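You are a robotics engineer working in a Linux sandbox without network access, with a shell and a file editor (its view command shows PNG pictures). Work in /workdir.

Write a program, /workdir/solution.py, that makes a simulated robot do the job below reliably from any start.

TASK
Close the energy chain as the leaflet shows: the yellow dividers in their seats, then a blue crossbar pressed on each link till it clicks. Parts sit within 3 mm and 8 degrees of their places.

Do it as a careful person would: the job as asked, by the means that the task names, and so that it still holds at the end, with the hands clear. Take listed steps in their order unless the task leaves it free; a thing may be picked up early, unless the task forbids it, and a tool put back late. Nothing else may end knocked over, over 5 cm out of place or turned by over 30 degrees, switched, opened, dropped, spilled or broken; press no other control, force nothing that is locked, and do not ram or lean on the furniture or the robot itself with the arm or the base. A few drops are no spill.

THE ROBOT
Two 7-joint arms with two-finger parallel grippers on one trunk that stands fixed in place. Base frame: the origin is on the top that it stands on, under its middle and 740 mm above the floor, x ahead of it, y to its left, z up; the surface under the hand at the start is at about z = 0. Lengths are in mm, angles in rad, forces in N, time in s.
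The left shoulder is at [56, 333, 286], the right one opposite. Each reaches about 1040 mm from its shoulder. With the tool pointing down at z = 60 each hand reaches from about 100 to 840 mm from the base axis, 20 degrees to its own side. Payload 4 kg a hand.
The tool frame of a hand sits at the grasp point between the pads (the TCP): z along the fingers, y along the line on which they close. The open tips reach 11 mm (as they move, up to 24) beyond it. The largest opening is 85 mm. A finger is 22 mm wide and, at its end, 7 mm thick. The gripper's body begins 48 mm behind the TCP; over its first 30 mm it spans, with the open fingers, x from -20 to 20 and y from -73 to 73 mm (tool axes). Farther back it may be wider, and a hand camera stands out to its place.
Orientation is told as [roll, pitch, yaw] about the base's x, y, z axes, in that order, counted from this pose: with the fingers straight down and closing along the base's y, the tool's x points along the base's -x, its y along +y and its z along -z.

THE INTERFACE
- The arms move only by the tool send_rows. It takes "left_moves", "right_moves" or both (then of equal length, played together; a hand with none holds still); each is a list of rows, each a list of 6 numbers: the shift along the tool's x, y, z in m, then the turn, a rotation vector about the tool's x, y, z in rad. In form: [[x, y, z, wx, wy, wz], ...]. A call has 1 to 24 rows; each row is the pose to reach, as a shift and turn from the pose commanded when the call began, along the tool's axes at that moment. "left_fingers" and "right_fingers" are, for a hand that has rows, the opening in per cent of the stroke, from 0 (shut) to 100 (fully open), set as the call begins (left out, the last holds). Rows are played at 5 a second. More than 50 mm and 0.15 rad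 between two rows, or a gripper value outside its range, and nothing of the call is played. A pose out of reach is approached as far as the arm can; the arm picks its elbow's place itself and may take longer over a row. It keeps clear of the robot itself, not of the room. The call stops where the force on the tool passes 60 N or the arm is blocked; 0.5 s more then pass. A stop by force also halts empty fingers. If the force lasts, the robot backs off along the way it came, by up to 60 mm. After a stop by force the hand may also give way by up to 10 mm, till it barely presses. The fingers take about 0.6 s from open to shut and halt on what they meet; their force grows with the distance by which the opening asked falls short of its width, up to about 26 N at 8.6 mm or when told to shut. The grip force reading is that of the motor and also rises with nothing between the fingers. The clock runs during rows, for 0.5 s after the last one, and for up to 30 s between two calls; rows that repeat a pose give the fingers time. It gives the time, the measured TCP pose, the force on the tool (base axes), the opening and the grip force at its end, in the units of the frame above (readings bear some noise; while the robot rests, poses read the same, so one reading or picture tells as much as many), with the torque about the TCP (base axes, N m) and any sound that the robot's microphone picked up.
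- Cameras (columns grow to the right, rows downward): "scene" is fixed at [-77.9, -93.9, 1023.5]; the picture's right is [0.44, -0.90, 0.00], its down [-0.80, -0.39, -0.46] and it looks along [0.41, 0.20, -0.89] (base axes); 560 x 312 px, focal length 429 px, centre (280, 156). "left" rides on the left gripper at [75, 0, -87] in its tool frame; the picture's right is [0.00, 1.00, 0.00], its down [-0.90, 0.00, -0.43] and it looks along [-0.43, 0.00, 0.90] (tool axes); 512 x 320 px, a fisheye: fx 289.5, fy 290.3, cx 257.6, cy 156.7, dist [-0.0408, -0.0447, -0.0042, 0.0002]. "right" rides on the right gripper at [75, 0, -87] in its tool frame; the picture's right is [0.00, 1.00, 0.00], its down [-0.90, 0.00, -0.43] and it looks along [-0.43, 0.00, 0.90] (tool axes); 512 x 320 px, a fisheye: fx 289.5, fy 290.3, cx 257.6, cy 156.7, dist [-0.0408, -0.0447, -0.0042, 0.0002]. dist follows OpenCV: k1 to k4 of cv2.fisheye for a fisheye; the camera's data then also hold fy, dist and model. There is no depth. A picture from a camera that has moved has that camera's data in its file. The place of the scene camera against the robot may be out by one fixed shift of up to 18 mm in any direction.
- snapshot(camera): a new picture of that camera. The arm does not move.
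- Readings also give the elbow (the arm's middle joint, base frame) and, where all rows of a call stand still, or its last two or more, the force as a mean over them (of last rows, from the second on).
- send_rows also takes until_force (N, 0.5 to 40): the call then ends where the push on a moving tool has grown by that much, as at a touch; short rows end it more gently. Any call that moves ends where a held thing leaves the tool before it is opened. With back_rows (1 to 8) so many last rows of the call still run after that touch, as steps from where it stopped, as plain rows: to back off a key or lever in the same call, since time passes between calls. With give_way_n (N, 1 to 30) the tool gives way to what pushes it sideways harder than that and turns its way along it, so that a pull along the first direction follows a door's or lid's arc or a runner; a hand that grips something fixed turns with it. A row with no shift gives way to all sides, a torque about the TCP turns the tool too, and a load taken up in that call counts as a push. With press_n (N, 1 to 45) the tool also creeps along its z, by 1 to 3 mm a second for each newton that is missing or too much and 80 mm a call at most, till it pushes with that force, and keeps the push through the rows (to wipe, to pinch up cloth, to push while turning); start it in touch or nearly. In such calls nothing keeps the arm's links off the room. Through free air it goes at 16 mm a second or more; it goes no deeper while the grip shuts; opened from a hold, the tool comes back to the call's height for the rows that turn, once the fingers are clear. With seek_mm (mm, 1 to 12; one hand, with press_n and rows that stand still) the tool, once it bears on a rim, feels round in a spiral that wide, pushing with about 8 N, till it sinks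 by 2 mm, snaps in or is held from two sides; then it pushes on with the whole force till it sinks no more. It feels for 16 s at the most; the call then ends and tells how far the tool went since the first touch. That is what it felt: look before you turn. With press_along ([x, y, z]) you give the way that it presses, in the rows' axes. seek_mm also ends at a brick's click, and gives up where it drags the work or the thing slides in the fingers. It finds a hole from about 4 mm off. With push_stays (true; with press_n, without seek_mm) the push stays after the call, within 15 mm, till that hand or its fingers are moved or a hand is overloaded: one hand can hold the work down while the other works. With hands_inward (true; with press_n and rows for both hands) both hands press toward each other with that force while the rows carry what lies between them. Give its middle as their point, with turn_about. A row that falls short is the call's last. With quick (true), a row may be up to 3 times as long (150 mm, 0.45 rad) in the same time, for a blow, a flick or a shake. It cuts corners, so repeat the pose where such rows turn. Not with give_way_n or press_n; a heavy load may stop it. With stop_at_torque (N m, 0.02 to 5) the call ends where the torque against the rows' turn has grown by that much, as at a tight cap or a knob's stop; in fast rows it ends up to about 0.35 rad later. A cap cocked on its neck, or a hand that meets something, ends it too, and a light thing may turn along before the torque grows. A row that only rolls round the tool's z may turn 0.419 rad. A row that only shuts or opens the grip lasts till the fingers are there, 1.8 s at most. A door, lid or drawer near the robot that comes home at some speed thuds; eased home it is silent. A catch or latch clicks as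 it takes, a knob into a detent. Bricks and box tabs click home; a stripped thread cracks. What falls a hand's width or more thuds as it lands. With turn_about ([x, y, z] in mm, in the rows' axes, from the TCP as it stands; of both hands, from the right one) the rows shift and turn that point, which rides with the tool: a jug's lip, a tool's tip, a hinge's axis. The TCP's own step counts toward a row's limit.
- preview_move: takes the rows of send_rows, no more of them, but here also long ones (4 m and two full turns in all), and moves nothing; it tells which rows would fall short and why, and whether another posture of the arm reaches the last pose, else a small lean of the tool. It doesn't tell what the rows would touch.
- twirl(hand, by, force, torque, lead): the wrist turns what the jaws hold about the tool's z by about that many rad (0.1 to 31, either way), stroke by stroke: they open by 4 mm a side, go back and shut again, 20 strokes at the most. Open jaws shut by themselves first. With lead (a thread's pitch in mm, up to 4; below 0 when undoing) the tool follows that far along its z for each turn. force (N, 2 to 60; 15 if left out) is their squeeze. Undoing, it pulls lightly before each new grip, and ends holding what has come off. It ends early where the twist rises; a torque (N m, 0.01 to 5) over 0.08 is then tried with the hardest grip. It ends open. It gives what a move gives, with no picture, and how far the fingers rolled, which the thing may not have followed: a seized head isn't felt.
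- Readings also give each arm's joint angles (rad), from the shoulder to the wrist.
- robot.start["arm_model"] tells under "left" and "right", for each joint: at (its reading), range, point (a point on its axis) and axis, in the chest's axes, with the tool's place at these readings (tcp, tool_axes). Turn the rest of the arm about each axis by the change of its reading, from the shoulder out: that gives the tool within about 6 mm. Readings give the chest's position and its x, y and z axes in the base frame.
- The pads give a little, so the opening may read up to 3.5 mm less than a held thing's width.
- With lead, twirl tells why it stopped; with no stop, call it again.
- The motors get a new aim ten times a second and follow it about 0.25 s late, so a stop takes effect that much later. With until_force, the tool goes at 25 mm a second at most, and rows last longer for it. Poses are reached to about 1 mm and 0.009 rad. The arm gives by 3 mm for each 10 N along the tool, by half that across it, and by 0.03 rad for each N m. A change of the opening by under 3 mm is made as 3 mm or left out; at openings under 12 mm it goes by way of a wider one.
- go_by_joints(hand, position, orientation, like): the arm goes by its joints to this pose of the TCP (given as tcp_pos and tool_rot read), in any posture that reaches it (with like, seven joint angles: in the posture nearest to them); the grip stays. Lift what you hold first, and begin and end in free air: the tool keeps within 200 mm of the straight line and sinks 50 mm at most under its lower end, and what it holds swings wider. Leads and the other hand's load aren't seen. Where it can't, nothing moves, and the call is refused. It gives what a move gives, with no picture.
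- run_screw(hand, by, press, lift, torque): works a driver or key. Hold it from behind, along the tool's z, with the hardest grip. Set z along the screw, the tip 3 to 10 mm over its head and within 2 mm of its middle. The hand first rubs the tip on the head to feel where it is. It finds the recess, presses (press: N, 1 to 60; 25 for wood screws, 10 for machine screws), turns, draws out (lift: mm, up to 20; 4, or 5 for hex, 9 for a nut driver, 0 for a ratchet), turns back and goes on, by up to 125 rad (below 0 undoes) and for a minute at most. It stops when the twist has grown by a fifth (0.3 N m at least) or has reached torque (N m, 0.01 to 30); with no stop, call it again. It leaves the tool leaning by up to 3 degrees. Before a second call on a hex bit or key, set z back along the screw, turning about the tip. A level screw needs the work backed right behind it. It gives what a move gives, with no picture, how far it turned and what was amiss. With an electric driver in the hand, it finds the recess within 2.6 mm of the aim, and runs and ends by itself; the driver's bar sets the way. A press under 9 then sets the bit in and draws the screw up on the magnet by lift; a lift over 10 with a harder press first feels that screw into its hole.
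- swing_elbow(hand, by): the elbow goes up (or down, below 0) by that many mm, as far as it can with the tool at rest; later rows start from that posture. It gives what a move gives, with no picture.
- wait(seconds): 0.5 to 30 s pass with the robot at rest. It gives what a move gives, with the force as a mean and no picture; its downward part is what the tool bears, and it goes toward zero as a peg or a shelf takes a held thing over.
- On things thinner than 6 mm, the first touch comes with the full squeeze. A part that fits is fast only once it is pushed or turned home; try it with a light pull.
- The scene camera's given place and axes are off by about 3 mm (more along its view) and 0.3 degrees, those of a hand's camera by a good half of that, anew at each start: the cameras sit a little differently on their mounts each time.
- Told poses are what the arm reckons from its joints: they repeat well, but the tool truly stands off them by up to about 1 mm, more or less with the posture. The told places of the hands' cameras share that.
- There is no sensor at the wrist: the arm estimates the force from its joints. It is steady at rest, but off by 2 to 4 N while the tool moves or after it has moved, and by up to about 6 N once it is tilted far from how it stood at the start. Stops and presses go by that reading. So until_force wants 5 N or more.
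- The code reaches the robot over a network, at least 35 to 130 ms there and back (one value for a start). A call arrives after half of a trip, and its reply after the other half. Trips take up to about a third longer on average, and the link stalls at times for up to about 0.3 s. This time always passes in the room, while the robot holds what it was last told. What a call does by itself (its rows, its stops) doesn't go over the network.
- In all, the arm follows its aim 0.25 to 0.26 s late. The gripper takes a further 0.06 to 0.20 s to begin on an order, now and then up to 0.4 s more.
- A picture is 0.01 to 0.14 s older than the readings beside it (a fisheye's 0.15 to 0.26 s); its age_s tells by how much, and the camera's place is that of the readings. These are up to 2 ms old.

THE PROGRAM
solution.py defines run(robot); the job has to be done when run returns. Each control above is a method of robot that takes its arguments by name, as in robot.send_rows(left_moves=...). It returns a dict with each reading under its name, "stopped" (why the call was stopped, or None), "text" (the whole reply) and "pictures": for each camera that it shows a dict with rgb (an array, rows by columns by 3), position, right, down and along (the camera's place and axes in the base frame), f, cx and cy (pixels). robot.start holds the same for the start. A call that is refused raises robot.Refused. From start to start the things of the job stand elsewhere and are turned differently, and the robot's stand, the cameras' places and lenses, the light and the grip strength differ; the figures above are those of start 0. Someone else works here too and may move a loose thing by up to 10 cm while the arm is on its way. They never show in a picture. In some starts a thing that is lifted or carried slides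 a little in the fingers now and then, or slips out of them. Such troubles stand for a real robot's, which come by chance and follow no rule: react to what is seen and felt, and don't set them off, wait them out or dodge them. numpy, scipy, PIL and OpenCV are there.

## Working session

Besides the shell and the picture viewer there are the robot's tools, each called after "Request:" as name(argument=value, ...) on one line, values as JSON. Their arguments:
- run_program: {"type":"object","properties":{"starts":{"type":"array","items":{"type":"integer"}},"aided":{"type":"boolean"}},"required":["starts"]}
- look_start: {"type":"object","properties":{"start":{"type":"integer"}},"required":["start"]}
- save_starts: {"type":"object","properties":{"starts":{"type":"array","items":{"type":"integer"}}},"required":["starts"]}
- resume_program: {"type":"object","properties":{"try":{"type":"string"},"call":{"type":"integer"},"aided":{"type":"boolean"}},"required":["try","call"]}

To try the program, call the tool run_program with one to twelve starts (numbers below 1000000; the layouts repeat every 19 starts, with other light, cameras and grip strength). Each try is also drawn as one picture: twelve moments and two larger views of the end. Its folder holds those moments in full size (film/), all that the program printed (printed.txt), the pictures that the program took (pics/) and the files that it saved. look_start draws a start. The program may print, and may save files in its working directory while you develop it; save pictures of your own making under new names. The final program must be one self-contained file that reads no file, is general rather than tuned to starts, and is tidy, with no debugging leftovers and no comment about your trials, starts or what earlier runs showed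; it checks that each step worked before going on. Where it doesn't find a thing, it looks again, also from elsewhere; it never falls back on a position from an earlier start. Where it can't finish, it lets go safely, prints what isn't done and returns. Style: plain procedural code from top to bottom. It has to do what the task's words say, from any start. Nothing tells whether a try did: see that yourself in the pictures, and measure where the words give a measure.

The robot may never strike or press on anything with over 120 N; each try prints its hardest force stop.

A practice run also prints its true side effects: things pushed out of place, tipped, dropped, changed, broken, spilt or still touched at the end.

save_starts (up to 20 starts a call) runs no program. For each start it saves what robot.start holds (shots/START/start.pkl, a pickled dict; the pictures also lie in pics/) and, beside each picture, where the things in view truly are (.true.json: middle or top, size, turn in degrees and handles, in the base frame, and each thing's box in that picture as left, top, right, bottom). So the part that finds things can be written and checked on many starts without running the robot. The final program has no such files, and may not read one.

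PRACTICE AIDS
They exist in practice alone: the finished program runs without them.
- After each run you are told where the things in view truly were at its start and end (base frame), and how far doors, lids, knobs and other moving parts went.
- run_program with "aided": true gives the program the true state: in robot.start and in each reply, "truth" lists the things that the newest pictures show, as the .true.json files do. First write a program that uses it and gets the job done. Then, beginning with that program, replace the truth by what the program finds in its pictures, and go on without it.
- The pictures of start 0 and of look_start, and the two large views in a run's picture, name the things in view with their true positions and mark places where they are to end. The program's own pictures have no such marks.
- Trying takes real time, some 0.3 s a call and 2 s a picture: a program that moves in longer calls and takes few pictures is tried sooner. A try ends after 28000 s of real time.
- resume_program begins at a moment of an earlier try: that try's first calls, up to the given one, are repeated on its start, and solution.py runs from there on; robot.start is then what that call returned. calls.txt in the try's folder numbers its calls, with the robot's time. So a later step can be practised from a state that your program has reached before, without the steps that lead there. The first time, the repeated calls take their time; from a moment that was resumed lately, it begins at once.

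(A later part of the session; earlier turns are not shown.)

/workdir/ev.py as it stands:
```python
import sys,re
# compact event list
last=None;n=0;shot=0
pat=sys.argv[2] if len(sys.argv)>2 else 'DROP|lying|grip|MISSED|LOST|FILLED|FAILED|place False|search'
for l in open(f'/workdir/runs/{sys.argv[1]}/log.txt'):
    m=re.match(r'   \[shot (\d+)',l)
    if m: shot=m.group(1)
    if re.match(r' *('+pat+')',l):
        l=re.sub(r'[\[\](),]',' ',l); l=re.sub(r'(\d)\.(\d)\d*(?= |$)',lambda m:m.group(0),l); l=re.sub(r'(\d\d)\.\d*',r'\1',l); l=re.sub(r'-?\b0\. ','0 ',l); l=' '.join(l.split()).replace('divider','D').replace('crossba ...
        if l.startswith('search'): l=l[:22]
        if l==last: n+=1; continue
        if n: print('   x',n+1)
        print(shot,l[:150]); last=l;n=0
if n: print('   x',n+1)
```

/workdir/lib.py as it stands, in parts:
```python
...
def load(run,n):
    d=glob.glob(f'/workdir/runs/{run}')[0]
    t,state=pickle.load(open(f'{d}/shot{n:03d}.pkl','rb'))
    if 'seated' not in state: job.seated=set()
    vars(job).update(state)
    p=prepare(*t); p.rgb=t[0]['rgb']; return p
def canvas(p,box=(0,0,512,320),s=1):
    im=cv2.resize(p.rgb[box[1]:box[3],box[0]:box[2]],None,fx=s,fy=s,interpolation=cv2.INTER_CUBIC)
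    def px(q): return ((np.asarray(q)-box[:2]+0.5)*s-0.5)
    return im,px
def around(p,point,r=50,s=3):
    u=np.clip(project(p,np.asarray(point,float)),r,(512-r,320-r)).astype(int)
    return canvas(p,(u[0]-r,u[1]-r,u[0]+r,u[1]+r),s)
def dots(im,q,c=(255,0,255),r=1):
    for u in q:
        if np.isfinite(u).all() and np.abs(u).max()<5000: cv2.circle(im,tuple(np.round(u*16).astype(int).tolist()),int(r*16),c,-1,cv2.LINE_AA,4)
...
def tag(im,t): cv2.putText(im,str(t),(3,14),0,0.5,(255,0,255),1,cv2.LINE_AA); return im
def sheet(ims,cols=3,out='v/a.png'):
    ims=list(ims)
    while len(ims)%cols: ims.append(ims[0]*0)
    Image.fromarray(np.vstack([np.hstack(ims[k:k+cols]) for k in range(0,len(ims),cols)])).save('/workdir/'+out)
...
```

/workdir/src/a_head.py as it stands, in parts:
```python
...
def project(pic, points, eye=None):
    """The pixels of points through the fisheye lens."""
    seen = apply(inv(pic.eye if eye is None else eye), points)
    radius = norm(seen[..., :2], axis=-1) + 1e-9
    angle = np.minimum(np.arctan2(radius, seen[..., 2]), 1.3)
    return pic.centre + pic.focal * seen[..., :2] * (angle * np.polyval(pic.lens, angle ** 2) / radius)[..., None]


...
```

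```bash
cd /workdir; python3 ev.py 013_start10 | head -90; echo ======; python3 ev.py 013_start11 | head -50
```

```text
6 grip D 427 140 -0.29 0 0 0.91 right 0 0 41 0 0 -3.14 4. 19 0 -3.56
12 grip D 214 384 -0.29 0 0 2.01 right -3.66 0 42 0 0.15 -3.14 4. 19 0 2.28
14 place False 424 105 1.67 0 -0.22 -1.57 47
14 place False 194 314 1.67 0 -0.22 -0.78 48
14 place False 424 -34 1.67 0 -0.22 1.57 49
14 place False 144 104 1.67 0 -0.22 0 49
14 place False 424 105 1.67 0 -0.22 2.36 50
14 place False 474 -34 1.67 0 -0.22 1.57 50
14 place False 194 -105 1.67 0 -0.22 1.57 51
14 place False 474 245 1.67 0 -0.22 -1.57 51
17 search D 297 256 11 30
20 lying D 1044 300 242 17 317 242 21 -1.59 -0.02 1.58 0.47 1.0 0.63
20 grip D 317 242 21 -1.59 -0.02 1.58 right 0 0 41 0 0 0 4. 19 0 inf
   x 4
20 grip D 225 94 -0.29 0 0 0.64 right 0 0 41 0 0 -3.14 4. 19 0 -2.49
22 place False 194 104 -0.35 0 0 1.57 16
26 lying D 271 175 41 11 174 41 -0.96 -0.03 0 -1.47 0.5 1.0 1.0
26 lying D 267 194 111 10 193 111 -0.08 -0.01 0.02 -1.55 0.49 0.98 0.87
26 grip D 193 111 -0.08 -0.01 0.02 -1.55 right -3.66 0 42 0 -0.15 0 4. 19 0 7.82
30 place False 194 104 -0.35 0 0 -1.57 23
34 lying D 295 194 107 11 194 106 -0.66 0.01 -0.01 -1.58 0.5 1.0 1.0
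34 lying D 250 175 42 11 175 40 -0.38 0 0.01 1.63 0.61 1.0 1.0
34 grip D 194 106 -0.66 0.01 -0.01 -1.58 right 7.24 0 42 0 0.3 0 4. 19 0 8.18
38 place False 194 104 -0.32 0 0 -1.57 22
42 lying D 267 194 115 9.26 195 104 8.14 1.96 -1.55 2.76 0.41 1.0 1.0
42 lying D 253 175 42 11 175 40 -0.23 0 0.01 1.65 0.6 1.0 1.0
42 grip D 195 104 8.14 1.96 -1.55 2.76 right 26 0 30 0 1.17 0 4. 19 35 157
43 place False 474 245 1.68 0 -0.22 -1.57 59
50 lying D 274 474 244 10 474 244 -0.64 0.01 -0.03 1.59 0.6 1.0 1.0
50 grip D 474 244 -0.64 0.01 -0.03 1.59 left 0 0 41 0 0 0 4. 19 0 0.18
52 place False 194 105 -0.36 0 0 1.57 32
55 place False 424 105 -0.36 0 0 2.36 33
58 place False 194 105 -0.36 0 0 2.36 34
61 place False 424 105 -0.36 0 0 1.57 34
65 lying D 291 424 101 11 424 102 -0.32 0 -0.03 1.56 0.65 0.99 1.0
65 grip D 424 102 -0.32 0 -0.03 1.56 left 0 0 41 0 0 0 4. 19 0 2.15
69 place False 474 245 -0.31 0 0 2.36 33
73 lying D 275 474 246 11 474 247 -0.82 -0.03 0.02 2.36 0.6 0.99 1.0
73 grip D 474 247 -0.82 -0.03 0.02 2.36 left 3.66 0 42 0 0.15 0 4. 19 0 8.62
80 place False 474 245 -0.29 0 0 2.36 31
84 lying D 259 476 245 11 476 245 -0.88 0 -0.01 2.4 0.87 0.99 1.0
84 grip D 476 245 -0.88 0 -0.01 2.4 left -3.66 0 42 0 -0.15 0 4. 19 0 9.41
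87 place False 194 315 1.75 0 0.22 2.36 55
88 place False 424 105 -0.25 0 0 2.36 41
92 lying D 295 428 101 12 427 102 0.05 0.02 -0.01 -0.75 0.75 0.98 1.0
92 grip D 427 102 0.05 0.02 -0.01 -0.75 left -7.24 0 42 0 0.3 -3.14 4. 19 0 14
96 place False 424 105 -0.26 0 0 -0.78 40
100 lying D 257 413 117 8.34 420 110 8.29 -2.33 -1.55 1.55 0.59 0.98 1.0
100 grip D 420 110 8.29 -2.33 -1.55 1.55 left 28 0 27 0 -1.17 -3.14 4. 19 44 192
101 place False 194 315 1.74 0 -0.22 -1.57 88
105 lying D 191 195 296 10 194 296 -0.29 0 -0.02 -1.58 0.49 0.97 1.0
105 grip D 194 296 -0.29 0 -0.02 -1.58 right 10 0 41 0 0.45 0 4. 19 0 26
109 place False 194 105 -0.25 0 0 -1.57 41
113 lying D 270 193 102 12 193 102 -0.13 0.01 -0.01 -1.59 0.48 1.0 1.0
113 lying D 252 175 42 11 175 41 -0.12 0 0.01 1.64 0.58 1.0 1.0
113 grip D 193 102 -0.13 0.01 -0.01 -1.59 right 13 0 40 0 0.6 0 4. 19 0 24
117 place False 194 105 -0.11 0 0 -1.57 45
121 lying D 302 193 105 12 193 105 0.16 0.01 0 -1.58 0.5 1.0 1.0
121 lying D 265 175 42 12 175 41 0.2 0 0 -1.5 0.64 1.0 1.0
121 grip D 193 105 0.16 0.01 0 -1.58 left 7.24 0 42 0 -0.3 -3.14 4. 19 0 25
124 place False 194 315 1.68 0 -0.22 0 61
128 lying D 254 195 316 10 194 316 -0.81 0 -0.03 3.14 0.52 0.98 1.0
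128 grip D 194 316 -0.81 0 -0.03 3.14 left -10 0 41 0 -0.45 0 4. 19 0 24
136 lying D 1036 299 244 26 303 244 22 0.34 -0.03 -1.59 1.11 0.93 1.0
139 search D 296 243 11 29
142 lying D 1152 300 244 23 302 244 23 0.33 -0.04 -1.55 0.96 1.0 0.97
145 lying D 941 301 243 22 303 244 24 0.36 -0.03 -1.6 0.79 1.0 1.0
145 lying D 139 292 242 16 290 243 16 0.99 -0.82 1.92 0.23 0.99 0.5
145 grip D 290 243 16 0.99 -0.82 1.92 right 0 0 41 0 0 0 4. 19 0 inf
   x 4
145 grip D 175 41 0.2 0 0 -1.5 left 10 0 41 0 -0.45 -3.14 4. 19 0 22
149 place False 424 105 -0.46 0 0 -0.79 58
153 lying D 290 432 97 11 432 97 -0.41 0.02 -0.01 -0.76 0.68 0.98 1.0
153 grip D 432 97 -0.41 0.02 -0.01 -0.76 left -10 0 41 0 0.45 -3.14 4. 19 0 27
157 place False 424 105 -0.46 0 0 -0.79 59
161 lying D 286 424 106 11 424 106 0.08 -0.03 0.02 2.35 0.65 0.99 1.0
======
6 grip D 148 -64 -0.68 0 0 -0.32 right 7.24 0 42 0 0.3 0 4. 19 0 10
12 grip D 179 449 -0.3 0 0 -0.13 left 10 0 41 0 -0.45 -3.14 4. 19 0 34
17 grip D 200 346 -0.21 0 0 3.03 right 0 0 41 0 0 0 4. 19 0 9.36
20 grip D 215 93 -0.75 0 0 1.65 right 0 0 41 0 0 -3.14 4. 19 0 -4.27
23 grip D 419 80 -0.71 0 0 0.62 right 0 0 41 0 0 -3.14 4. 19 0 -2.97
24 LOST D 322 171 98 0 0.01 -1.57
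27 search D 322 171 11 29
30 lying D 1108 291 120 14 298 108 20 -1.79 1.22 -0.02 1.0 0.99 0.95
33 search D 309 143 10 29
36 search D 459 143 10 27
39 search D 139 143 10
42 search D 309 363 10 24
48 search D 459 363 10
51 search D 309 -66 10 29
54 search D 139 363 10
57 search D 459 -66 10
60 search D 139 -66 10
63 search D 609 -46 10
66 search D 309 553 10
69 search D 459 553 10 47
72 lying D 292 506 533 12 506 532 -0.32 0 -0.02 -2.23 0.79 0.98 1.0
75 search D 139 553 10
78 search D 609 553 10
78 grip D 506 532 -0.32 0 -0.02 -2.23 left 0 0 41 0 0 0 4. 19 0 -0.85
81 grip D 437 -161 -0.68 0 0 2.59 left 0 0 41 0 0 0 4. 19 0 -1.71
85 lying D 266 434 -160 12 437 -162 0.13 0.14 0.23 3. 1.64 0.84 1.0
88 search D 437 -161 11 4
91 lying D 253 434 -160 11 432 -160 1.02 0.13 -0.03 2.39 1.69 0.81 1.0
94 search D 458 -66 10 43
97 search D 308 -66 10 43
100 lying D 1072 294 119 15 294 107 21 1.67 -0.62 -3.07 0.49 1.0 0.99
100 grip D 294 107 21 1.67 -0.62 -3.07 right 0 0 41 0 0 0 4. 19 0 inf
   x 24
```

```bash
cd /workdir && python3 ev.py 013_start12 'DROP|lying|grip|MISSED|LOST|FILLED|FAILED|place|search|sits|pressed|short|SEEK|in hand' | head -70
```

```text
6 grip D 161 125 -0.05 0 0 -0.43 right 0 0 41 0 0 0 4. 19 0 -2.34
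10 place True 271 292 12 0 0 -1.57 5.81
11 in hand D 1.14 -0.61 -0.29 0 -0.01 0 0.13 1.0 0.17
11 short 0.23 0.39 -0.2
12 sits D 0.37 -0.14 0.47 1.0 0.5
12 pressed D -0.24 0
12 grip D 160 450 -0.1 0 0 1.69 left 10 0 41 0 -0.45 -3.14 4. 19 0 33
16 place True 247 292 11 0 0 -1.57 21
17 in hand D 2.77 -0.95 -2.43 0 0.06 0 0.12 0.72 0.55
17 short 6.3 -0.35 -0.54
17 SEEK short 0.8 -1.25 -0.84
18 sits D 1.53 0.42 0.21 1.0 0.5
18 pressed D 0.11 0
18 grip D 238 431 -0.27 0 0 2.92 left -7.24 0 42 0 -0.3 0 4. 19 0 14
22 lying D 223 239 431 13 238 431 -0.46 -0.04 -0.01 -0.14 0.56 0.94 1.0
22 grip D 238 431 -0.46 -0.04 -0.01 -0.14 left 3.66 0 42 0 -0.15 -3.14 4. 19 0 15
23 place True 273 183 11 0 0 -1.57 12
24 in hand D 0.89 -0.71 1.08 0 0 0 0.14 1.0 0.12
24 short 1.67 0.31 -0.64
25 sits D -0.19 -0.41 0.4 1.0 0.5
25 pressed D 0.55 0
25 grip D 178 -41 -0.05 0 0 1.11 right 0 0 41 0 0 -3.14 4. 19 0 6.61
26 place True 246 182 12 0 0 1.57 5.73
27 in hand D 0.26 -0.54 0.09 0 0 0 0.27 1.0 0.13
27 short 0.45 -0.42 -0.11
28 sits D 0.48 0.31 0.32 1.0 0.5
28 pressed D -0.33 0
28 grip D 455 315 -0.27 0 0 2.08 left 0 0 41 0 0 0 4. 19 0 7.46
29 place True 273 73 11 0 0 1.57 6.24
30 in hand D -0.2 -0.54 0.43 0 0 0 0.3 1.0 0.12
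30 short 1.38 0.06 -0.61
31 sits D -0.52 -0.21 0.36 1.0 0.5
31 pressed D 0.66 0
31 grip D 232 -126 0.04 0 0 1.53 left 0 0 41 0 0 0 4. 19 0 -3.9
32 place True 247 73 11 0 0 1.57 6.13
33 in hand D -0.22 -0.51 0.16 0 0 0 0.13 1.0 0.26
33 short 0.96 -0.25 -0.27
34 sits D 0.31 0.33 0.52 1.0 0.5
34 pressed D 0.45 0
34 grip C 53 212 -0.05 0 0 0.23 right -7.24 0 32 0 -0.3 0 20 35 0 29
35 place True 258 292 35 0 0 -3.14 11
35 place False 373 294 0.03 0 0 2.36 23
35 place False 373 294 0.03 0 0 0 23
35 place False 373 294 0.03 0 0 0.79 23
35 place False 374 84 0.03 0 0 -1.57 24
36 in hand C 0.42 -0.71 -0.61 0 0 0 0.43 1.0 0.9
36 short -0.36 -0.02 0.56
39 lying C 2321 373 86 11 372 85 -0.07 -0.09 0 -1.57 0.4 1.0 1.0
39 grip C 372 85 -0.07 -0.09 0 -1.57 right 0 0 31 0 0 0 20 35 0 -1.23
40 place True 258 292 35 0 0 0 3.02
41 in hand C 1.43 0.1 -1.66 0 0 0 0.26 1.0 0.91
41 short -0.74 2.02 -0.52
42 sits C 0.62 -0.09 0.25 1.0 0.95
42 pressed C -1.26 1
42 grip C 98 76 0.03 0 0 2.4 right 10 0 31 0 -0.45 -3.14 20 35 0 21
43 place True 258 237 35 0 0 0 14
44 in hand C 0.16 -0.92 -0.03 0 0 0 0.31 1.0 0.9
44 short 0.73 0.55 0.7
45 sits C -1.39 -0.04 0.39 1.0 0.95
45 pressed C -0.92 1
45 grip C 402 207 -0.25 0 0 0.01 right 0 0 31 0 0 -3.14 20 35 0 -4.14
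46 place True 259 182 35 0 0 -3.14 3.1
47 in hand C 0.58 0.4 -1.77 0 0 0 0.19 1.0 0.9
47 short -0.7 1.41 -0.28
48 sits C 0.56 -0.2 0.28 1.0 0.95
48 pressed C -0.69 1
48 grip C 411 -46 -0.05 0 0 1.97 right 0 0 31 0 0 -3.14 20 35 0 -5.1
49 place True 259 127 35 0 0 0 3.16
50 in hand C 0.59 -0.86 -1.39 0 -0.05 0 0.24 1.0 0.93
50 short -0.3 0.37 0.34
```

```bash
cd /workdir && grep -n 'shot 1[0-7]\]' runs/013_start10/log.txt; awk '/shot 9\]/,/shot 17\]/' runs/013_start10/log.txt | cut -c1-260
```

```text
42:   [shot 10] right call 38 cpu 5.72
51:   [shot 11] right call 46 cpu 5.96
59:   [shot 12] right call 51 cpu 6.03
68:   [shot 13] right call 58 cpu 6.81
77:   [shot 14] right call 66 cpu 6.99
96:   [shot 15] right call 76 cpu 10.99
99:   [shot 16] right call 80 cpu 11.09
102:   [shot 17] right call 84 cpu 11.21
   [shot 9] right call 35 cpu 5.38
calibrated right [309.49 104.88  -0.24   0.     1.49  -0.85  -0.97  -0.     0.     0.  ] [0.9, 0.92, 0.89]
   #37 send r t=45.0 n=14 {'fingers': 22} [427.9 140.6  86.1] [-0.01, -0.0, -2.23] F [-0.2 -0.5  0.5] w 18.3 0.0  
   [shot 10] right call 38 cpu 5.72
close look divider False [[([ 0.29, -0.47,  0.05,  0.  ,  0.  ,  0.03]), 0.22, 0.99, 1.0]]
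   #39 send r t=46.1 n=2  [428.2 140.5  65.9] [0.01, 0.0, -2.19] F [-0.1 -1.1  0.8] w 18.3 0.1  
   #40 send r t=47.8 n=5 {'l_force': 8} [428.3 140.7  41.7] [-0.0, 0.0, -2.19] F [-1.4  0.4  1.2] w 18.3 0.0  
   #41 send r t=49.5 n=3 {'fingers': 0} [428.3 140.7  41.8] [-0.0, 0.0, -2.19] F [-1.3  0.3  1.2] w 4.0 21.1  
   #42 send r t=50.9 n=4  [428.3 139.9  86.4] [0.0, -0.01, -2.19] F [-1.1 -0.1 -0.2] w 4.0 21.1  
place True [322.23 242.38  11.86   0.    -0.     1.57] 5.76
   #44 send r t=53.4 n=9  [321.2 243.2  99.4] [0.0, 0.01, -1.57] F [-0.9 -0.9 -0.2] w 4.0 21.6  
   #45 send r t=54.5 n=3  [322.6 242.5  73.6] [0.0, 0.01, -1.56] F [-0.7  0.   0.7] w 4.0 20.6  
   [shot 11] right call 46 cpu 5.96
in hand divider [([-0.22, -0.58, -0.49, -0.  , -0.01,  0.  ]), 0.17, 1.0, 0.26]
   #47 send r t=55.5 n=2  [322.7 242.2  70.8] [-0.0, 0.01, -1.57] F [-0.7  0.7  1.1] w 4.0 21.5  
   #48 send r t=57.9 n=8 {'l_force': 8} [323.  242.5  54.9] [0.01, 0.02, -1.56] F [ 0.7 -1.3  1.9] w 4.0 21.8 STOP ['stopped in row 8 (right hand): touch']
short 0.63 [ 0.49 -0.06]
release divider [323.   242.5   54.9    0.01   0.02  -1.56]
   #49 send r t=59.2 n=3 {'fingers': 15} [323.  242.5  54.8] [0.01, 0.02, -1.56] F [ 0.6 -1.   1.2] w 12.7 0.1  
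   #50 send r t=60.8 n=5  [322.6 242.9  99.6] [0.01, 0.02, -1.56] F [-0.4 -2.3 -0.2] w 12.7 0.1  
   [shot 12] right call 51 cpu 6.03
sits divider [([ 0.06, -0.29]), 0.44, 1.0, 0.5]
   #52 send r t=61.8 n=2 {'fingers': 0} [322.1 242.1 116. ] [-0.0, 0.0, -1.57] F [ 0.9 -0.3  1.1] w 0.0 20.4  
   #53 send r t=63.0 n=3  [322.5 242.9  72.4] [-0.0, -0.0, -1.57] F [-0.2  0.3  0.6] w 0.0 20.1  
   #54 send r t=64.7 n=6 {'press_n': 12} [322.5 242.9  66.3] [0.0, 0.0, -1.57] F [-2.3 -5.4 12.1] w 0.0 15.2  
pressed divider 1.03 0
   #55 send r t=65.8 n=3  [321.9 242.2 102.8] [0.0, 0.0, -1.56] F [-2.  -1.4  0.1] w 0.0 20.1  
grip divider [214.25 384.79  -0.29   0.    -0.     2.01] right [-3.66  0.   42.12 -0.    0.15 -3.14] (4., 19., 0.) 2.28
   #57 send r t=68.9 n=8 {'fingers': 22} [215.4 381.4  85.4] [0.0, 0.14, -1.13] F [ 1.1 -0.4  1.4] w 18.9 0.0  
   [shot 13] right call 58 cpu 6.81
close look divider False [[([ 2.89, -1.42, -0.04,  0.  ,  0.  , -0.03]), 0.3, 1.0, 1.0]]
   #59 send r t=69.9 n=2  [219.2 380.4  67.5] [0.0, 0.15, -1.16] F [-0.6 -1.8  1.3] w 18.9 0.0  
   #60 send r t=71.7 n=5 {'l_force': 8} [218.3 379.4  41.5] [0.0, 0.15, -1.17] F [-0.3 -0.3  0.6] w 18.9 0.1  
   #61 send r t=73.2 n=3 {'fingers': 0} [218.3 379.5  41.6] [0.0, 0.15, -1.17] F [-0.3 -0.3  1. ] w 4.0 21.0  
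   #62 send r t=74.8 n=5  [218.8 380.3  87.1] [-0.01, 0.15, -1.17] F [-0.9 -0.8  0.8] w 4.0 20.8  
place True [296.46 242.46  11.77   0.    -0.     1.57] 8.61
   #64 send r t=77.0 n=8  [297.1 238.5  98.8] [0.0, 0.14, -1.56] F [ 0.4 -1.   0.2] w 4.0 21.2  
   #65 send r t=78.2 n=3  [296.9 238.7  73.1] [-0.0, 0.15, -1.57] F [-1.1 -1.9  0.6] w 4.0 21.0  
   [shot 14] right call 66 cpu 6.99
in hand divider [([10.76, -1.58, -9.9 , -0.  ,  1.04,  0.  ]), 0.37, 1.0, 0.43]
   #67 send r t=80.4 n=10  [297.1 256.3  80.2] [-0.0, -0.34, -1.57] F [-1.1 -1.1 -0.1] w 4.0 21.1  
place False [424.46 105.15   1.67   0.    -0.22  -1.57] 47.46
place False [194.22 314.89   1.67   0.    -0.22  -0.78] 48.24
place False [424.62 -34.85   1.67   0.    -0.22   1.57] 49.19
place False [144.46 104.83   1.67   0.    -0.22   0.  ] 49.45
place False [424.46 105.15   1.67   0.    -0.22   2.36] 50.34
place False [474.62 -34.79   1.67   0.    -0.22   1.57] 50.64
place False [ 194.71 -105.11    1.67    0.     -0.22    1.57] 51.06
place False [474.3  245.21   1.67   0.    -0.22  -1.57] 51.72
   preview right right hand would fall short: row 2, 3, 4, 5, 6, 7, 8, 9, 10, 11 (row 2: joint 4, 6 at its end (1 is at the shoulder); short by 20.0 mm and 0.087 rad; no clear posture reaches the last pose from here)
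   preview right right hand would fall short: row 2, 3, 4, 5, 6, 7, 8, 9, 10, 11 (row 2: joint 4, 6 at its end (1 is at the shoulder); short by 20.0 mm and 0.087 rad; no clear posture reaches the last pose from here)
   preview right right hand would fall short: row 2, 3, 4, 5, 6, 7, 8, 9, 10, 11, 12, 13 (row 2: joint 4, 6 at its end (1 is at the shoulder); short by 38.0 mm and 0.087 rad; no clear posture reaches the last pose from here)
   preview right right hand would fall short: row 2, 3, 4, 5, 6, 7, 8, 9, 10, 11, 12, 13, 14, 15, 16, 17 (row 2: joint 4, 6 at its end (1 is at the shoulder); short by 21.0 mm and 0.017 rad; no clear posture reaches the last pose from here)
release divider [297.1  256.3   80.2   -0.    -0.34  -1.57]
   #72 send r t=85.7 n=3 {'fingers': 22} [297.2 256.3  80.2] [-0.0, -0.34, -1.57] F [-1.1 -1.2 -0.2] w 18.9 0.0  
   #73 send r t=91.1 n=4  [296.4 255.5 115.9] [0.01, -0.33, -1.58] F [-0.1 -0.4 -0.2] w 18.9 0.0  
   #75 send r t=93.0 n=4 {'fingers': 100} [296.9 255.9 212.1] [0.0, 0.0, -1.57] F [-2.  -2.5  1.1] w 84.9 0.1  
   [shot 15] right call 76 cpu 10.99
   #78 send r t=97.8 n=20 {'fingers': 100} [304.2 195.3 203.5] [0.01, -0.27, 2.44] F [-1.  -0.4  0.5] w 84.9 0.0  
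   #79 send r t=99.1 n=4 {'fingers': 100} [327.2 205.2 202. ] [-0.0, -0.29, 2.09] F [-0.1 -1.6  0.4] w 84.9 0.0  
   [shot 16] right call 80 cpu 11.09
   #82 send r t=104.0 n=20 {'fingers': 100} [255.6  76.3 202.1] [-0.0, -0.3, -1.64] F [ 0.4 -1.2  1. ] w 84.9 0.0  
   #83 send r t=108.2 n=18 {'fingers': 100} [245.8 226.9 202.1] [0.0, -0.3, 0.52] F [-0.7 -0.7  0.9] w 84.9 0.1  
   [shot 17] right call 84 cpu 11.21
```

```bash
cd /workdir && python3 lib.py 013_start10 10 11 12 13 14 15 18 19 20
```

```text
(no output)
```

View /workdir/v/a.png

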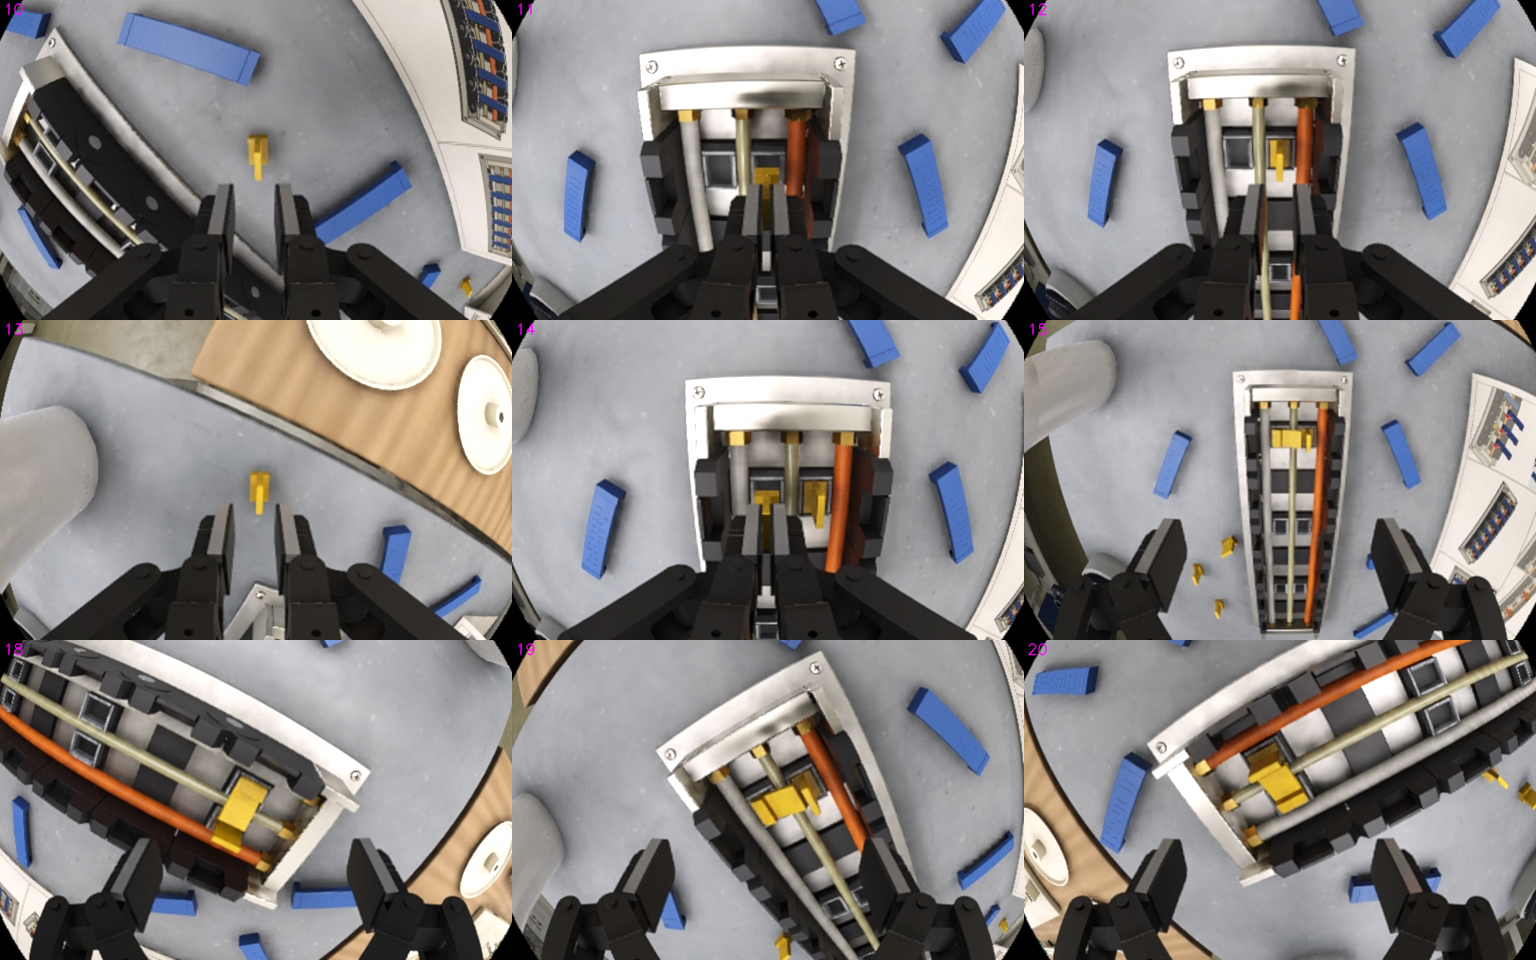

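```bash
cd /workdir && awk '/shot 16\]/,/shot 19\]/' runs/013_start12/log.txt | cut -c1-220; awk '/shot 35\]/,/shot 36\]/' runs/013_start12/log.txt | cut -c1-260; cat > t6.py <<'E'
from lib import *
ims=[]
for n in (12,17,18,24,25,27,28,41,42,44,45,47):
    p=load('013_start12',n)
    ims.append(tag(around(p,(255,292,25),55,3)[0],n))
sheet(ims,4)
E
python3 t6.py
```

```text
   [shot 16] left call 74 cpu 7.1
close look divider False [[([ 0.02,  1.07, -0.16,  0.  ,  0.  ,  0.05]), 0.3, 1.0, 1.0]]
   #75 send l t=107.5 n=2  [158.3 462.   66.1] [0.0, -0.45, -1.4] F [ 0.4 -0.9  1.6] w 19.1 0.1  
   #76 send l t=109.3 n=5 {'l_force': 8} [158.2 461.3  41.1] [0.0, -0.45, -1.4] F [ 0.3 -0.4  0.4] w 19.1 0.1  
   #77 send l t=110.9 n=3 {'fingers': 0} [158.2 461.3  41.1] [0.0, -0.45, -1.4] F [ 0.4 -0.5  0.3] w 4.0 23.2  
   #78 send l t=112.5 n=5  [158.9 461.7  87.1] [0.0, -0.45, -1.4] F [-0.5 -0.2 -0.2] w 4.0 23.4  
place True [247.   292.92  11.83   0.    -0.    -1.57] 21.52
   #80 send l t=118.1 n=20  [292.1 402.  108.9] [0.0, -0.45, 2.47] F [-1.6 -0.7 -0.5] w 4.0 22.7  
   #81 send l t=122.0 n=13  [247.7 282.4  97.7] [-0.01, -0.45, 1.57] F [-1.   0.5  0.2] w 4.0 22.9  
   #82 send l t=123.2 n=3  [246.  282.1  73.4] [0.0, -0.45, 1.57] F [ 0.6 -1.8 -1.1] w 4.0 23.7  
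   [shot 17] left call 83 cpu 7.38
in hand divider [([ 2.77, -0.95, -2.43,  0.  ,  0.06,  0.  ]), 0.12, 0.72, 0.55]
   #84 send l t=124.4 n=2  [247.9 282.9  69.2] [0.0, -0.45, 1.57] F [-0.1 -1.7 -1.4] w 4.0 23.4  
   #85 send l t=126.2 n=8 {'l_force': 8} [247.3 282.3  59.4] [-0.0, -0.45, 1.57] F [-1.  -1.2 -1.7] w 4.0 23.0 STOP ['stopped in row 6 (left hand): touch']
short 6.3 [-0.35 -0.54]
   #86 send l t=129.3 n=6 {'press_n': 14, 'seek_mm': 3} [246.4 282.   53.9] [-0.01, -0.46, 1.57] F [-0.5 -1.5 -0.9] w 4.0 23.5 STOP ['the left tool went since the first touch: [-1.2, -0.6, -5.5]', 'stopped in row 6 (left
SEEK short 0.8 [-1.25 -0.84]
release divider [246.4  282.    53.9   -0.01  -0.46   1.57]
   #87 send l t=130.7 n=3 {'fingers': 15} [246.4 282.   53.9] [-0.01, -0.46, 1.58] F [-0.7 -1.  -2. ] w 12.8 0.2  
   #88 send l t=132.1 n=4  [245.9 281.9  99.1] [-0.01, -0.46, 1.58] F [-0.1 -0.8 -2.7] w 12.8 0.0  
   [shot 18] left call 89 cpu 7.47
sits divider [([1.53, 0.42]), 0.21, 1.0, 0.5]
   #90 send l t=133.3 n=2 {'fingers': 0} [247.1 292.5 116.8] [-0.0, -0.45, 1.57] F [ 0.1 -1.9 -3.2] w 0.0 21.6  
   #91 send l t=134.5 n=3  [247.  292.1  76. ] [0.01, -0.45, 1.57] F [-0.4 -0.1 -1.7] w 0.0 22.2  
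   #92 send l t=136.3 n=6 {'press_n': 12} [247.6 292.2  67.8] [0.01, -0.45, 1.57] F [-1.3 -0.5 12.4] w 0.0 17.0  
pressed divider 0.11 0
   #93 send l t=137.5 n=3  [247.  292.3 109.1] [-0.0, -0.45, 1.57] F [-0.7 -1.3 -1.5] w 0.0 21.6  
grip divider [238.68 431.54  -0.27   0.    -0.     2.92] left [-7.24  0.   42.18  0.   -0.3   0.  ] (4., 19., 0.) 14.47
   #95 send l t=141.9 n=15 {'fingers': 22} [246.  429.6  86.5] [0.0, -0.3, 2.92] F [-2.9 -0.4 -0.5] w 18.7 0.0  
   [shot 19] left call 96 cpu 8.16
   [shot 35] right call 197 cpu 13.23
close look crossbar False [[([-1.53, -1.45,  0.08,  0.  ,  0.  ,  0.  ]), 0.37, 1.0, 1.0]]
   #198 send r t=282.0 n=2  [ 45.2 209.8  56.8] [-0.0, -0.3, 0.23] F [-1.2 -0.8 -0.4] w 34.8 0.0  
   #199 send r t=283.8 n=5 {'l_force': 8} [ 44.5 209.3  32.1] [0.01, -0.3, 0.24] F [-1.5 -1.7  0.8] w 34.8 0.1  
   #200 send r t=285.2 n=3 {'fingers': 0} [ 44.5 209.3  32.2] [0.01, -0.3, 0.24] F [-1.5 -1.6  1. ] w 20.0 26.8  
   #201 send r t=286.8 n=5  [ 44.5 209.9  77.9] [-0.0, -0.3, 0.23] F [-2.7 -1.9 -1. ] w 20.0 27.1  
place True [258.93 292.42  35.53   0.    -0.    -3.14] 11.97
place False [373.93 294.97   0.03   0.    -0.     2.36] 23.68
place False [373.93 294.97   0.03   0.    -0.     0.  ] 23.69
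place False [373.93 294.97   0.03   0.    -0.     0.79] 23.85
place False [374.02  84.97   0.03   0.    -0.    -1.57] 24.61
   #203 send r t=294.1 n=20  [299.5 103.6 109.9] [0.0, -0.3, -1.57] F [-2.1 -1.4 -0.8] w 20.0 26.9  
   #204 send r t=295.7 n=5  [374.5  91.9  77.4] [0.0, -0.29, -1.57] F [-3.3 -2.6  0. ] w 20.0 26.9  
   #205 send r t=296.9 n=3  [373.9  92.6  51.8] [0.0, -0.3, -1.57] F [-2.  -1.6 -0.8] w 20.0 26.6  
   [shot 36] right call 206 cpu 15.97
```

View /workdir/v/a.png

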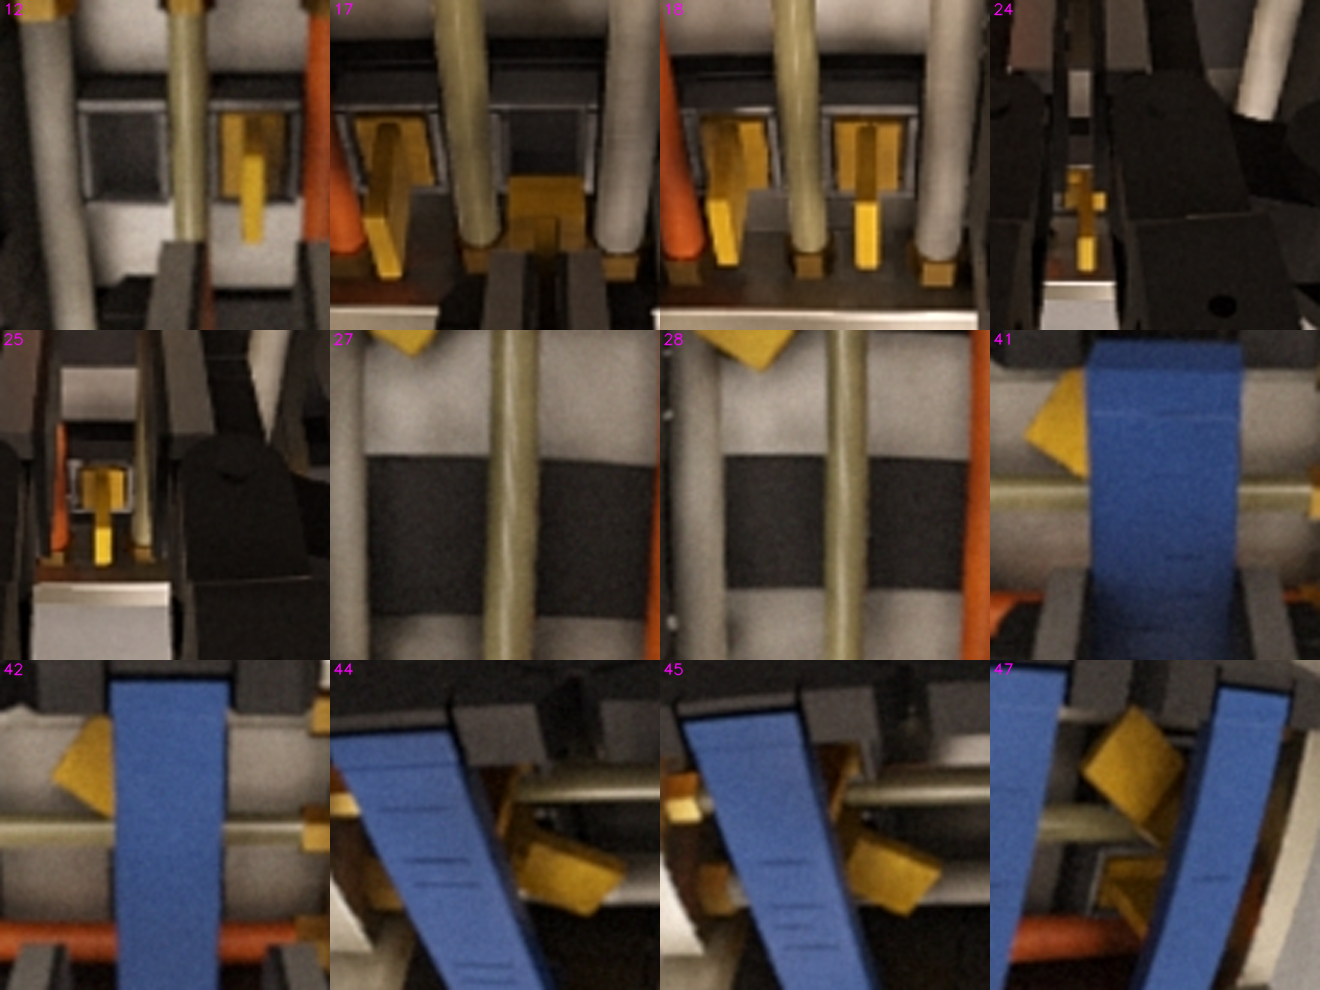

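```bash
cd /workdir && awk '/shot 23\]/,/shot 27\]/' runs/013_start12/log.txt | cut -c1-200; ls runs/013_start12; cat runs/013_start12/printed.txt | head; sed -n 120,150p runs/013_start12/calls.txt | cut -c1-200
```

```text
   [shot 23] left call 109 cpu 9.49
close look divider True [[([ 0.4 ,  0.12, -0.  ,  0.  , -0.  ,  0.06]), 0.54, 0.88, 1.0]]
   #110 send l t=160.0 n=2  [242.5 432.9  66.8] [0.04, -0.14, 3.06] F [ 0.7 -0.5  1.2] w 18.7 0.0  
   #111 send l t=161.8 n=5 {'l_force': 8} [242.2 433.   41.7] [0.04, -0.14, 3.06] F [-0.3  0.5 -0.7] w 18.7 0.0  
   #112 send l t=163.4 n=3 {'fingers': 0} [242.2 433.1  41.7] [0.04, -0.14, 3.06] F [-0.3  0.4 -0.6] w 4.0 23.2  
   #113 send l t=164.8 n=4  [242.7 434.4  86.5] [0.04, -0.14, 3.07] F [-0.6 -2.7 -1.8] w 4.0 23.2  
place True [273.2  183.09  11.84   0.    -0.    -1.57] 12.44
   #115 send l t=168.6 n=15  [271.2 179.3  98.6] [0.0, -0.15, 1.57] F [-0.7  0.8 -0.9] w 4.0 23.3  
   #116 send l t=169.8 n=3  [273.9 179.4  73.8] [-0.01, -0.15, 1.57] F [ 0.3 -0.4 -0.1] w 4.0 23.9  
   [shot 24] left call 117 cpu 9.66
in hand divider [([ 0.89, -0.71,  1.08, -0.  , -0.  ,  0.  ]), 0.14, 1.0, 0.12]
   #118 send l t=170.9 n=2  [272.3 178.9  68.4] [0.0, -0.15, 1.58] F [-0.4 -1.3 -0.1] w 4.0 22.9  
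   #119 send l t=173.0 n=8 {'l_force': 8} [272.9 178.1  54.5] [0.0, -0.14, 1.57] F [-0.3 -0.3  0.5] w 4.0 23.8 STOP ['stopped in row 7 (left hand): touch']
short 1.67 [ 0.31 -0.64]
release divider [272.9  178.1   54.5    0.    -0.14   1.57]
   #120 send l t=174.4 n=3 {'fingers': 15} [272.9 178.1  54.4] [0.0, -0.14, 1.57] F [-0.2 -0.5 -0.2] w 12.8 0.1  
   #121 send l t=176.0 n=5  [272.9 178.5 100.2] [-0.0, -0.14, 1.57] F [-0.6  1.1 -2. ] w 12.8 0.0  
   [shot 25] left call 122 cpu 9.73
sits divider [([-0.19, -0.41]), 0.4, 1.0, 0.5]
   #123 send l t=177.3 n=3 {'fingers': 0} [273.2 183.3 114.6] [0.01, -0.01, 1.57] F [ 0.5 -0.8 -1.4] w 0.0 21.8  
   #124 send l t=178.5 n=3  [272.9 182.5  73.9] [-0.01, 0.0, 1.57] F [-0.2 -0.7 -1.2] w 0.0 21.1  
   #125 send l t=180.4 n=6 {'press_n': 12} [273.3 182.2  65.9] [-0.01, 0.0, 1.57] F [-2.1  0.5 11.2] w 0.0 17.1  
pressed divider 0.55 0
   #126 send l t=181.6 n=3  [273.5 183.2 107.5] [0.0, 0.0, 1.57] F [ 0.1  0.6 -1.1] w 0.0 21.9  
grip divider [178.96 -41.48  -0.05   0.    -0.     1.11] right [ 0.    0.   41.5   0.   -0.   -3.14] (4., 19., 0.) 6.61
   #128 send l t=186.9 n=19  [164.7 715.7 330.6] [0.01, 0.0, 2.3] F [-0.1 -2.1 -1.8] w 0.0 21.8  
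   #130 send r t=190.8 n=14 {'fingers': 22} [178.9 -41.7  87.2] [0.0, 0.0, -2.04] F [-0.9 -1.8  1.3] w 18.7 0.1  
   [shot 26] right call 131 cpu 10.45
close look divider False [[([ 0.2 , -1.43,  0.09,  0.  ,  0.  , -0.13]), 0.4, 1.0, 1.0]]
   #132 send r t=192.2 n=3  [179.4 -43.5  66.2] [0.0, -0.0, -2.17] F [-0.8 -0.1  0.6] w 18.7 0.0  
   #133 send r t=194.0 n=5 {'l_force': 8} [179.5 -42.2  41.3] [0.0, -0.0, -2.17] F [-0.2 -1.2  0.2] w 18.7 0.0  
   #134 send r t=195.3 n=3 {'fingers': 0} [179.5 -42.2  41.4] [0.0, -0.0, -2.17] F [-0.2 -1.2  0.3] w 4.0 23.0  
   #135 send r t=196.9 n=5  [178.2 -42.8  86.4] [-0.0, 0.0, -2.17] F [-3.3 -1.  -0.3] w 4.0 23.2  
place True [246.16 182.38  12.14   0.    -0.     1.57] 5.73
   #137 send r t=199.5 n=9  [246.  183.1  98.6] [0.0, -0.0, -1.57] F [-1.2 -2.9  1.4] w 4.0 23.0  
   #138 send r t=200.7 n=3  [246.3 183.   73.1] [-0.01, -0.0, -1.56] F [-1.7 -2.6 -0.4] w 4.0 23.7  
   [shot 27] right call 139 cpu 10.68
calls.txt
film
film.png
log.txt
pics
printed.txt
shot000.pkl
shot001.pkl
shot002.pkl
shot003.pkl
shot004.pkl
shot005.pkl
shot006.pkl
shot007.pkl
shot008.pkl
shot009.pkl
shot010.pkl
shot011.pkl
shot012.pkl
shot013.pkl
shot014.pkl
shot015.pkl
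shot016.pkl
shot017.pkl
shot018.pkl
shot019.pkl
shot020.pkl
shot021.pkl
shot022.pkl
shot023.pkl
shot024.pkl
shot025.pkl
shot026.pkl
shot027.pkl
shot028.pkl
shot029.pkl
shot030.pkl
shot031.pkl
shot032.pkl
shot033.pkl
shot034.pkl
shot035.pkl
shot036.pkl
shot037.pkl
shot038.pkl
shot039.pkl
shot040.pkl
shot041.pkl
shot042.pkl
shot043.pkl
shot044.pkl
shot045.pkl
shot046.pkl
shot047.pkl
shot048.pkl
shot049.pkl
shot050.pkl
shot051.pkl
shot052.pkl
shot053.pkl
shot054.pkl
shot055.pkl
shot056.pkl
shot057.pkl
solution.py
Done
120 174.4 s send_rows
121 176.0 s send_rows
122 176.1 s snapshot
123 177.3 s send_rows
124 178.5 s send_rows
125 180.4 s send_rows
126 181.6 s send_rows
127 182.2 s preview_move
128 186.9 s send_rows
129 187.1 s preview_move
130 190.8 s send_rows
131 190.9 s snapshot
132 192.2 s send_rows
133 194.0 s send_rows
134 195.3 s send_rows
135 196.9 s send_rows
136 197.1 s preview_move
137 199.5 s send_rows
138 200.7 s send_rows
139 200.8 s snapshot
140 201.9 s send_rows
141 204.1 s send_rows
142 205.7 s send_rows
143 207.3 s send_rows
144 207.4 s snapshot
145 208.5 s send_rows
146 209.7 s send_rows
147 211.5 s send_rows
148 212.7 s send_rows
149 213.2 s preview_move
150 217.7 s send_rows
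```

```bash
cd /workdir && python3 lib.py 013_start12 24 25 26 27 28 30
```

```text
(no output)
```

View /workdir/v/a.png

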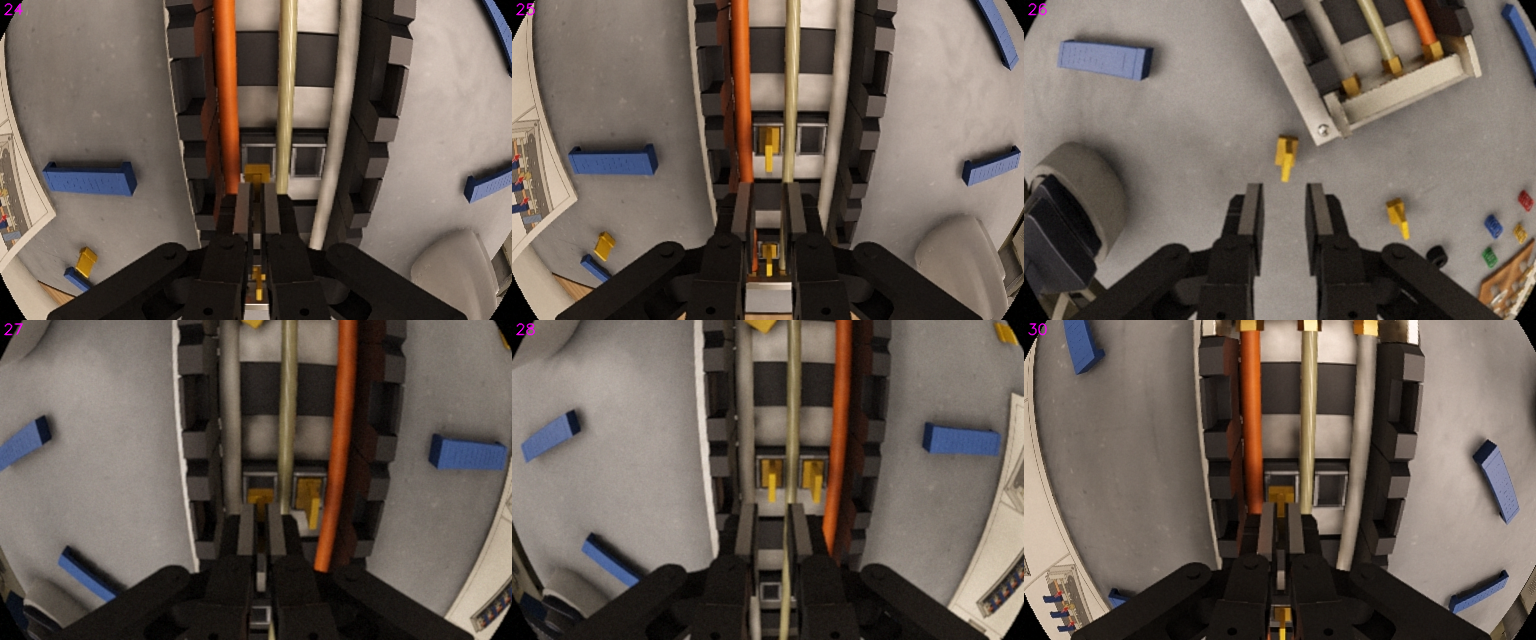

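```bash
cd /workdir && cat > t6.py <<'E'
from lib import *
ims=[]
for n in (18,19,20,21,22,23):
    p=load('013_start12',n)
    im,px=canvas(p)
    dots(im,px(project(p,np.array([[247,292,60.]]))))
    ims.append(tag(im,n))
sheet(ims,3)
E
python3 t6.py; awk '/shot 18\]/,/shot 23\]/' runs/013_start12/log.txt | cut -c1-200; ls runs/013_start12/film
```

```text
   [shot 18] left call 89 cpu 7.47
sits divider [([1.53, 0.42]), 0.21, 1.0, 0.5]
   #90 send l t=133.3 n=2 {'fingers': 0} [247.1 292.5 116.8] [-0.0, -0.45, 1.57] F [ 0.1 -1.9 -3.2] w 0.0 21.6  
   #91 send l t=134.5 n=3  [247.  292.1  76. ] [0.01, -0.45, 1.57] F [-0.4 -0.1 -1.7] w 0.0 22.2  
   #92 send l t=136.3 n=6 {'press_n': 12} [247.6 292.2  67.8] [0.01, -0.45, 1.57] F [-1.3 -0.5 12.4] w 0.0 17.0  
pressed divider 0.11 0
   #93 send l t=137.5 n=3  [247.  292.3 109.1] [-0.0, -0.45, 1.57] F [-0.7 -1.3 -1.5] w 0.0 21.6  
grip divider [238.68 431.54  -0.27   0.    -0.     2.92] left [-7.24  0.   42.18  0.   -0.3   0.  ] (4., 19., 0.) 14.47
   #95 send l t=141.9 n=15 {'fingers': 22} [246.  429.6  86.5] [0.0, -0.3, 2.92] F [-2.9 -0.4 -0.5] w 18.7 0.0  
   [shot 19] left call 96 cpu 8.16
close look divider False []
   #98 send l t=143.9 n=5 {'fingers': 100} [261.7 431.5  87.6] [-0.0, -0.3, 3.14] F [-0.8 -1.3 -1.6] w 85.1 0.1  
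   [shot 20] left call 99 cpu 8.31
   #101 send l t=147.9 n=16 {'fingers': 100} [239.8 454.9  86.6] [-0.0, -0.3, -1.57] F [-0.9 -0.3  0.9] w 85.1 0.1  
   [shot 21] left call 102 cpu 8.42
   #104 send l t=151.4 n=13 {'fingers': 100} [253.3 405.3  85.1] [0.0, 0.4, -1.04] F [-1.1 -0.8 -0.8] w 85.1 0.1  
   [shot 22] left call 105 cpu 8.53
lying divider 223 [239.4  431.8   13.02] [([238.2 , 431.33,  -0.46,  -0.04,  -0.01,  -0.14]), 0.56, 0.94, 1.0]
grip divider [238.2  431.33  -0.46  -0.04  -0.01  -0.14] left [ 3.66  0.   42.12  0.   -0.15 -3.14] (4., 19., 0.) 15.26
   #107 send l t=157.3 n=20 {'fingers': 22} [276.2 408.6 109.4] [0.03, -0.07, -2.98] F [ 0.7 -0.9 -0.4] w 18.7 0.1  
   #108 send l t=158.9 n=5 {'fingers': 22} [241.4 434.4  86.7] [0.04, -0.14, 3.0] F [-0.9 -1.5  0.5] w 18.7 0.1  
   [shot 23] left call 109 cpu 9.49
00_0s.png
01_27s.png
02_55s.png
03_80s.png
04_106s.png
05_136s.png
06_169s.png
07_213s.png
08_264s.png
09_329s.png
10_409s.png
11_503s.png
```

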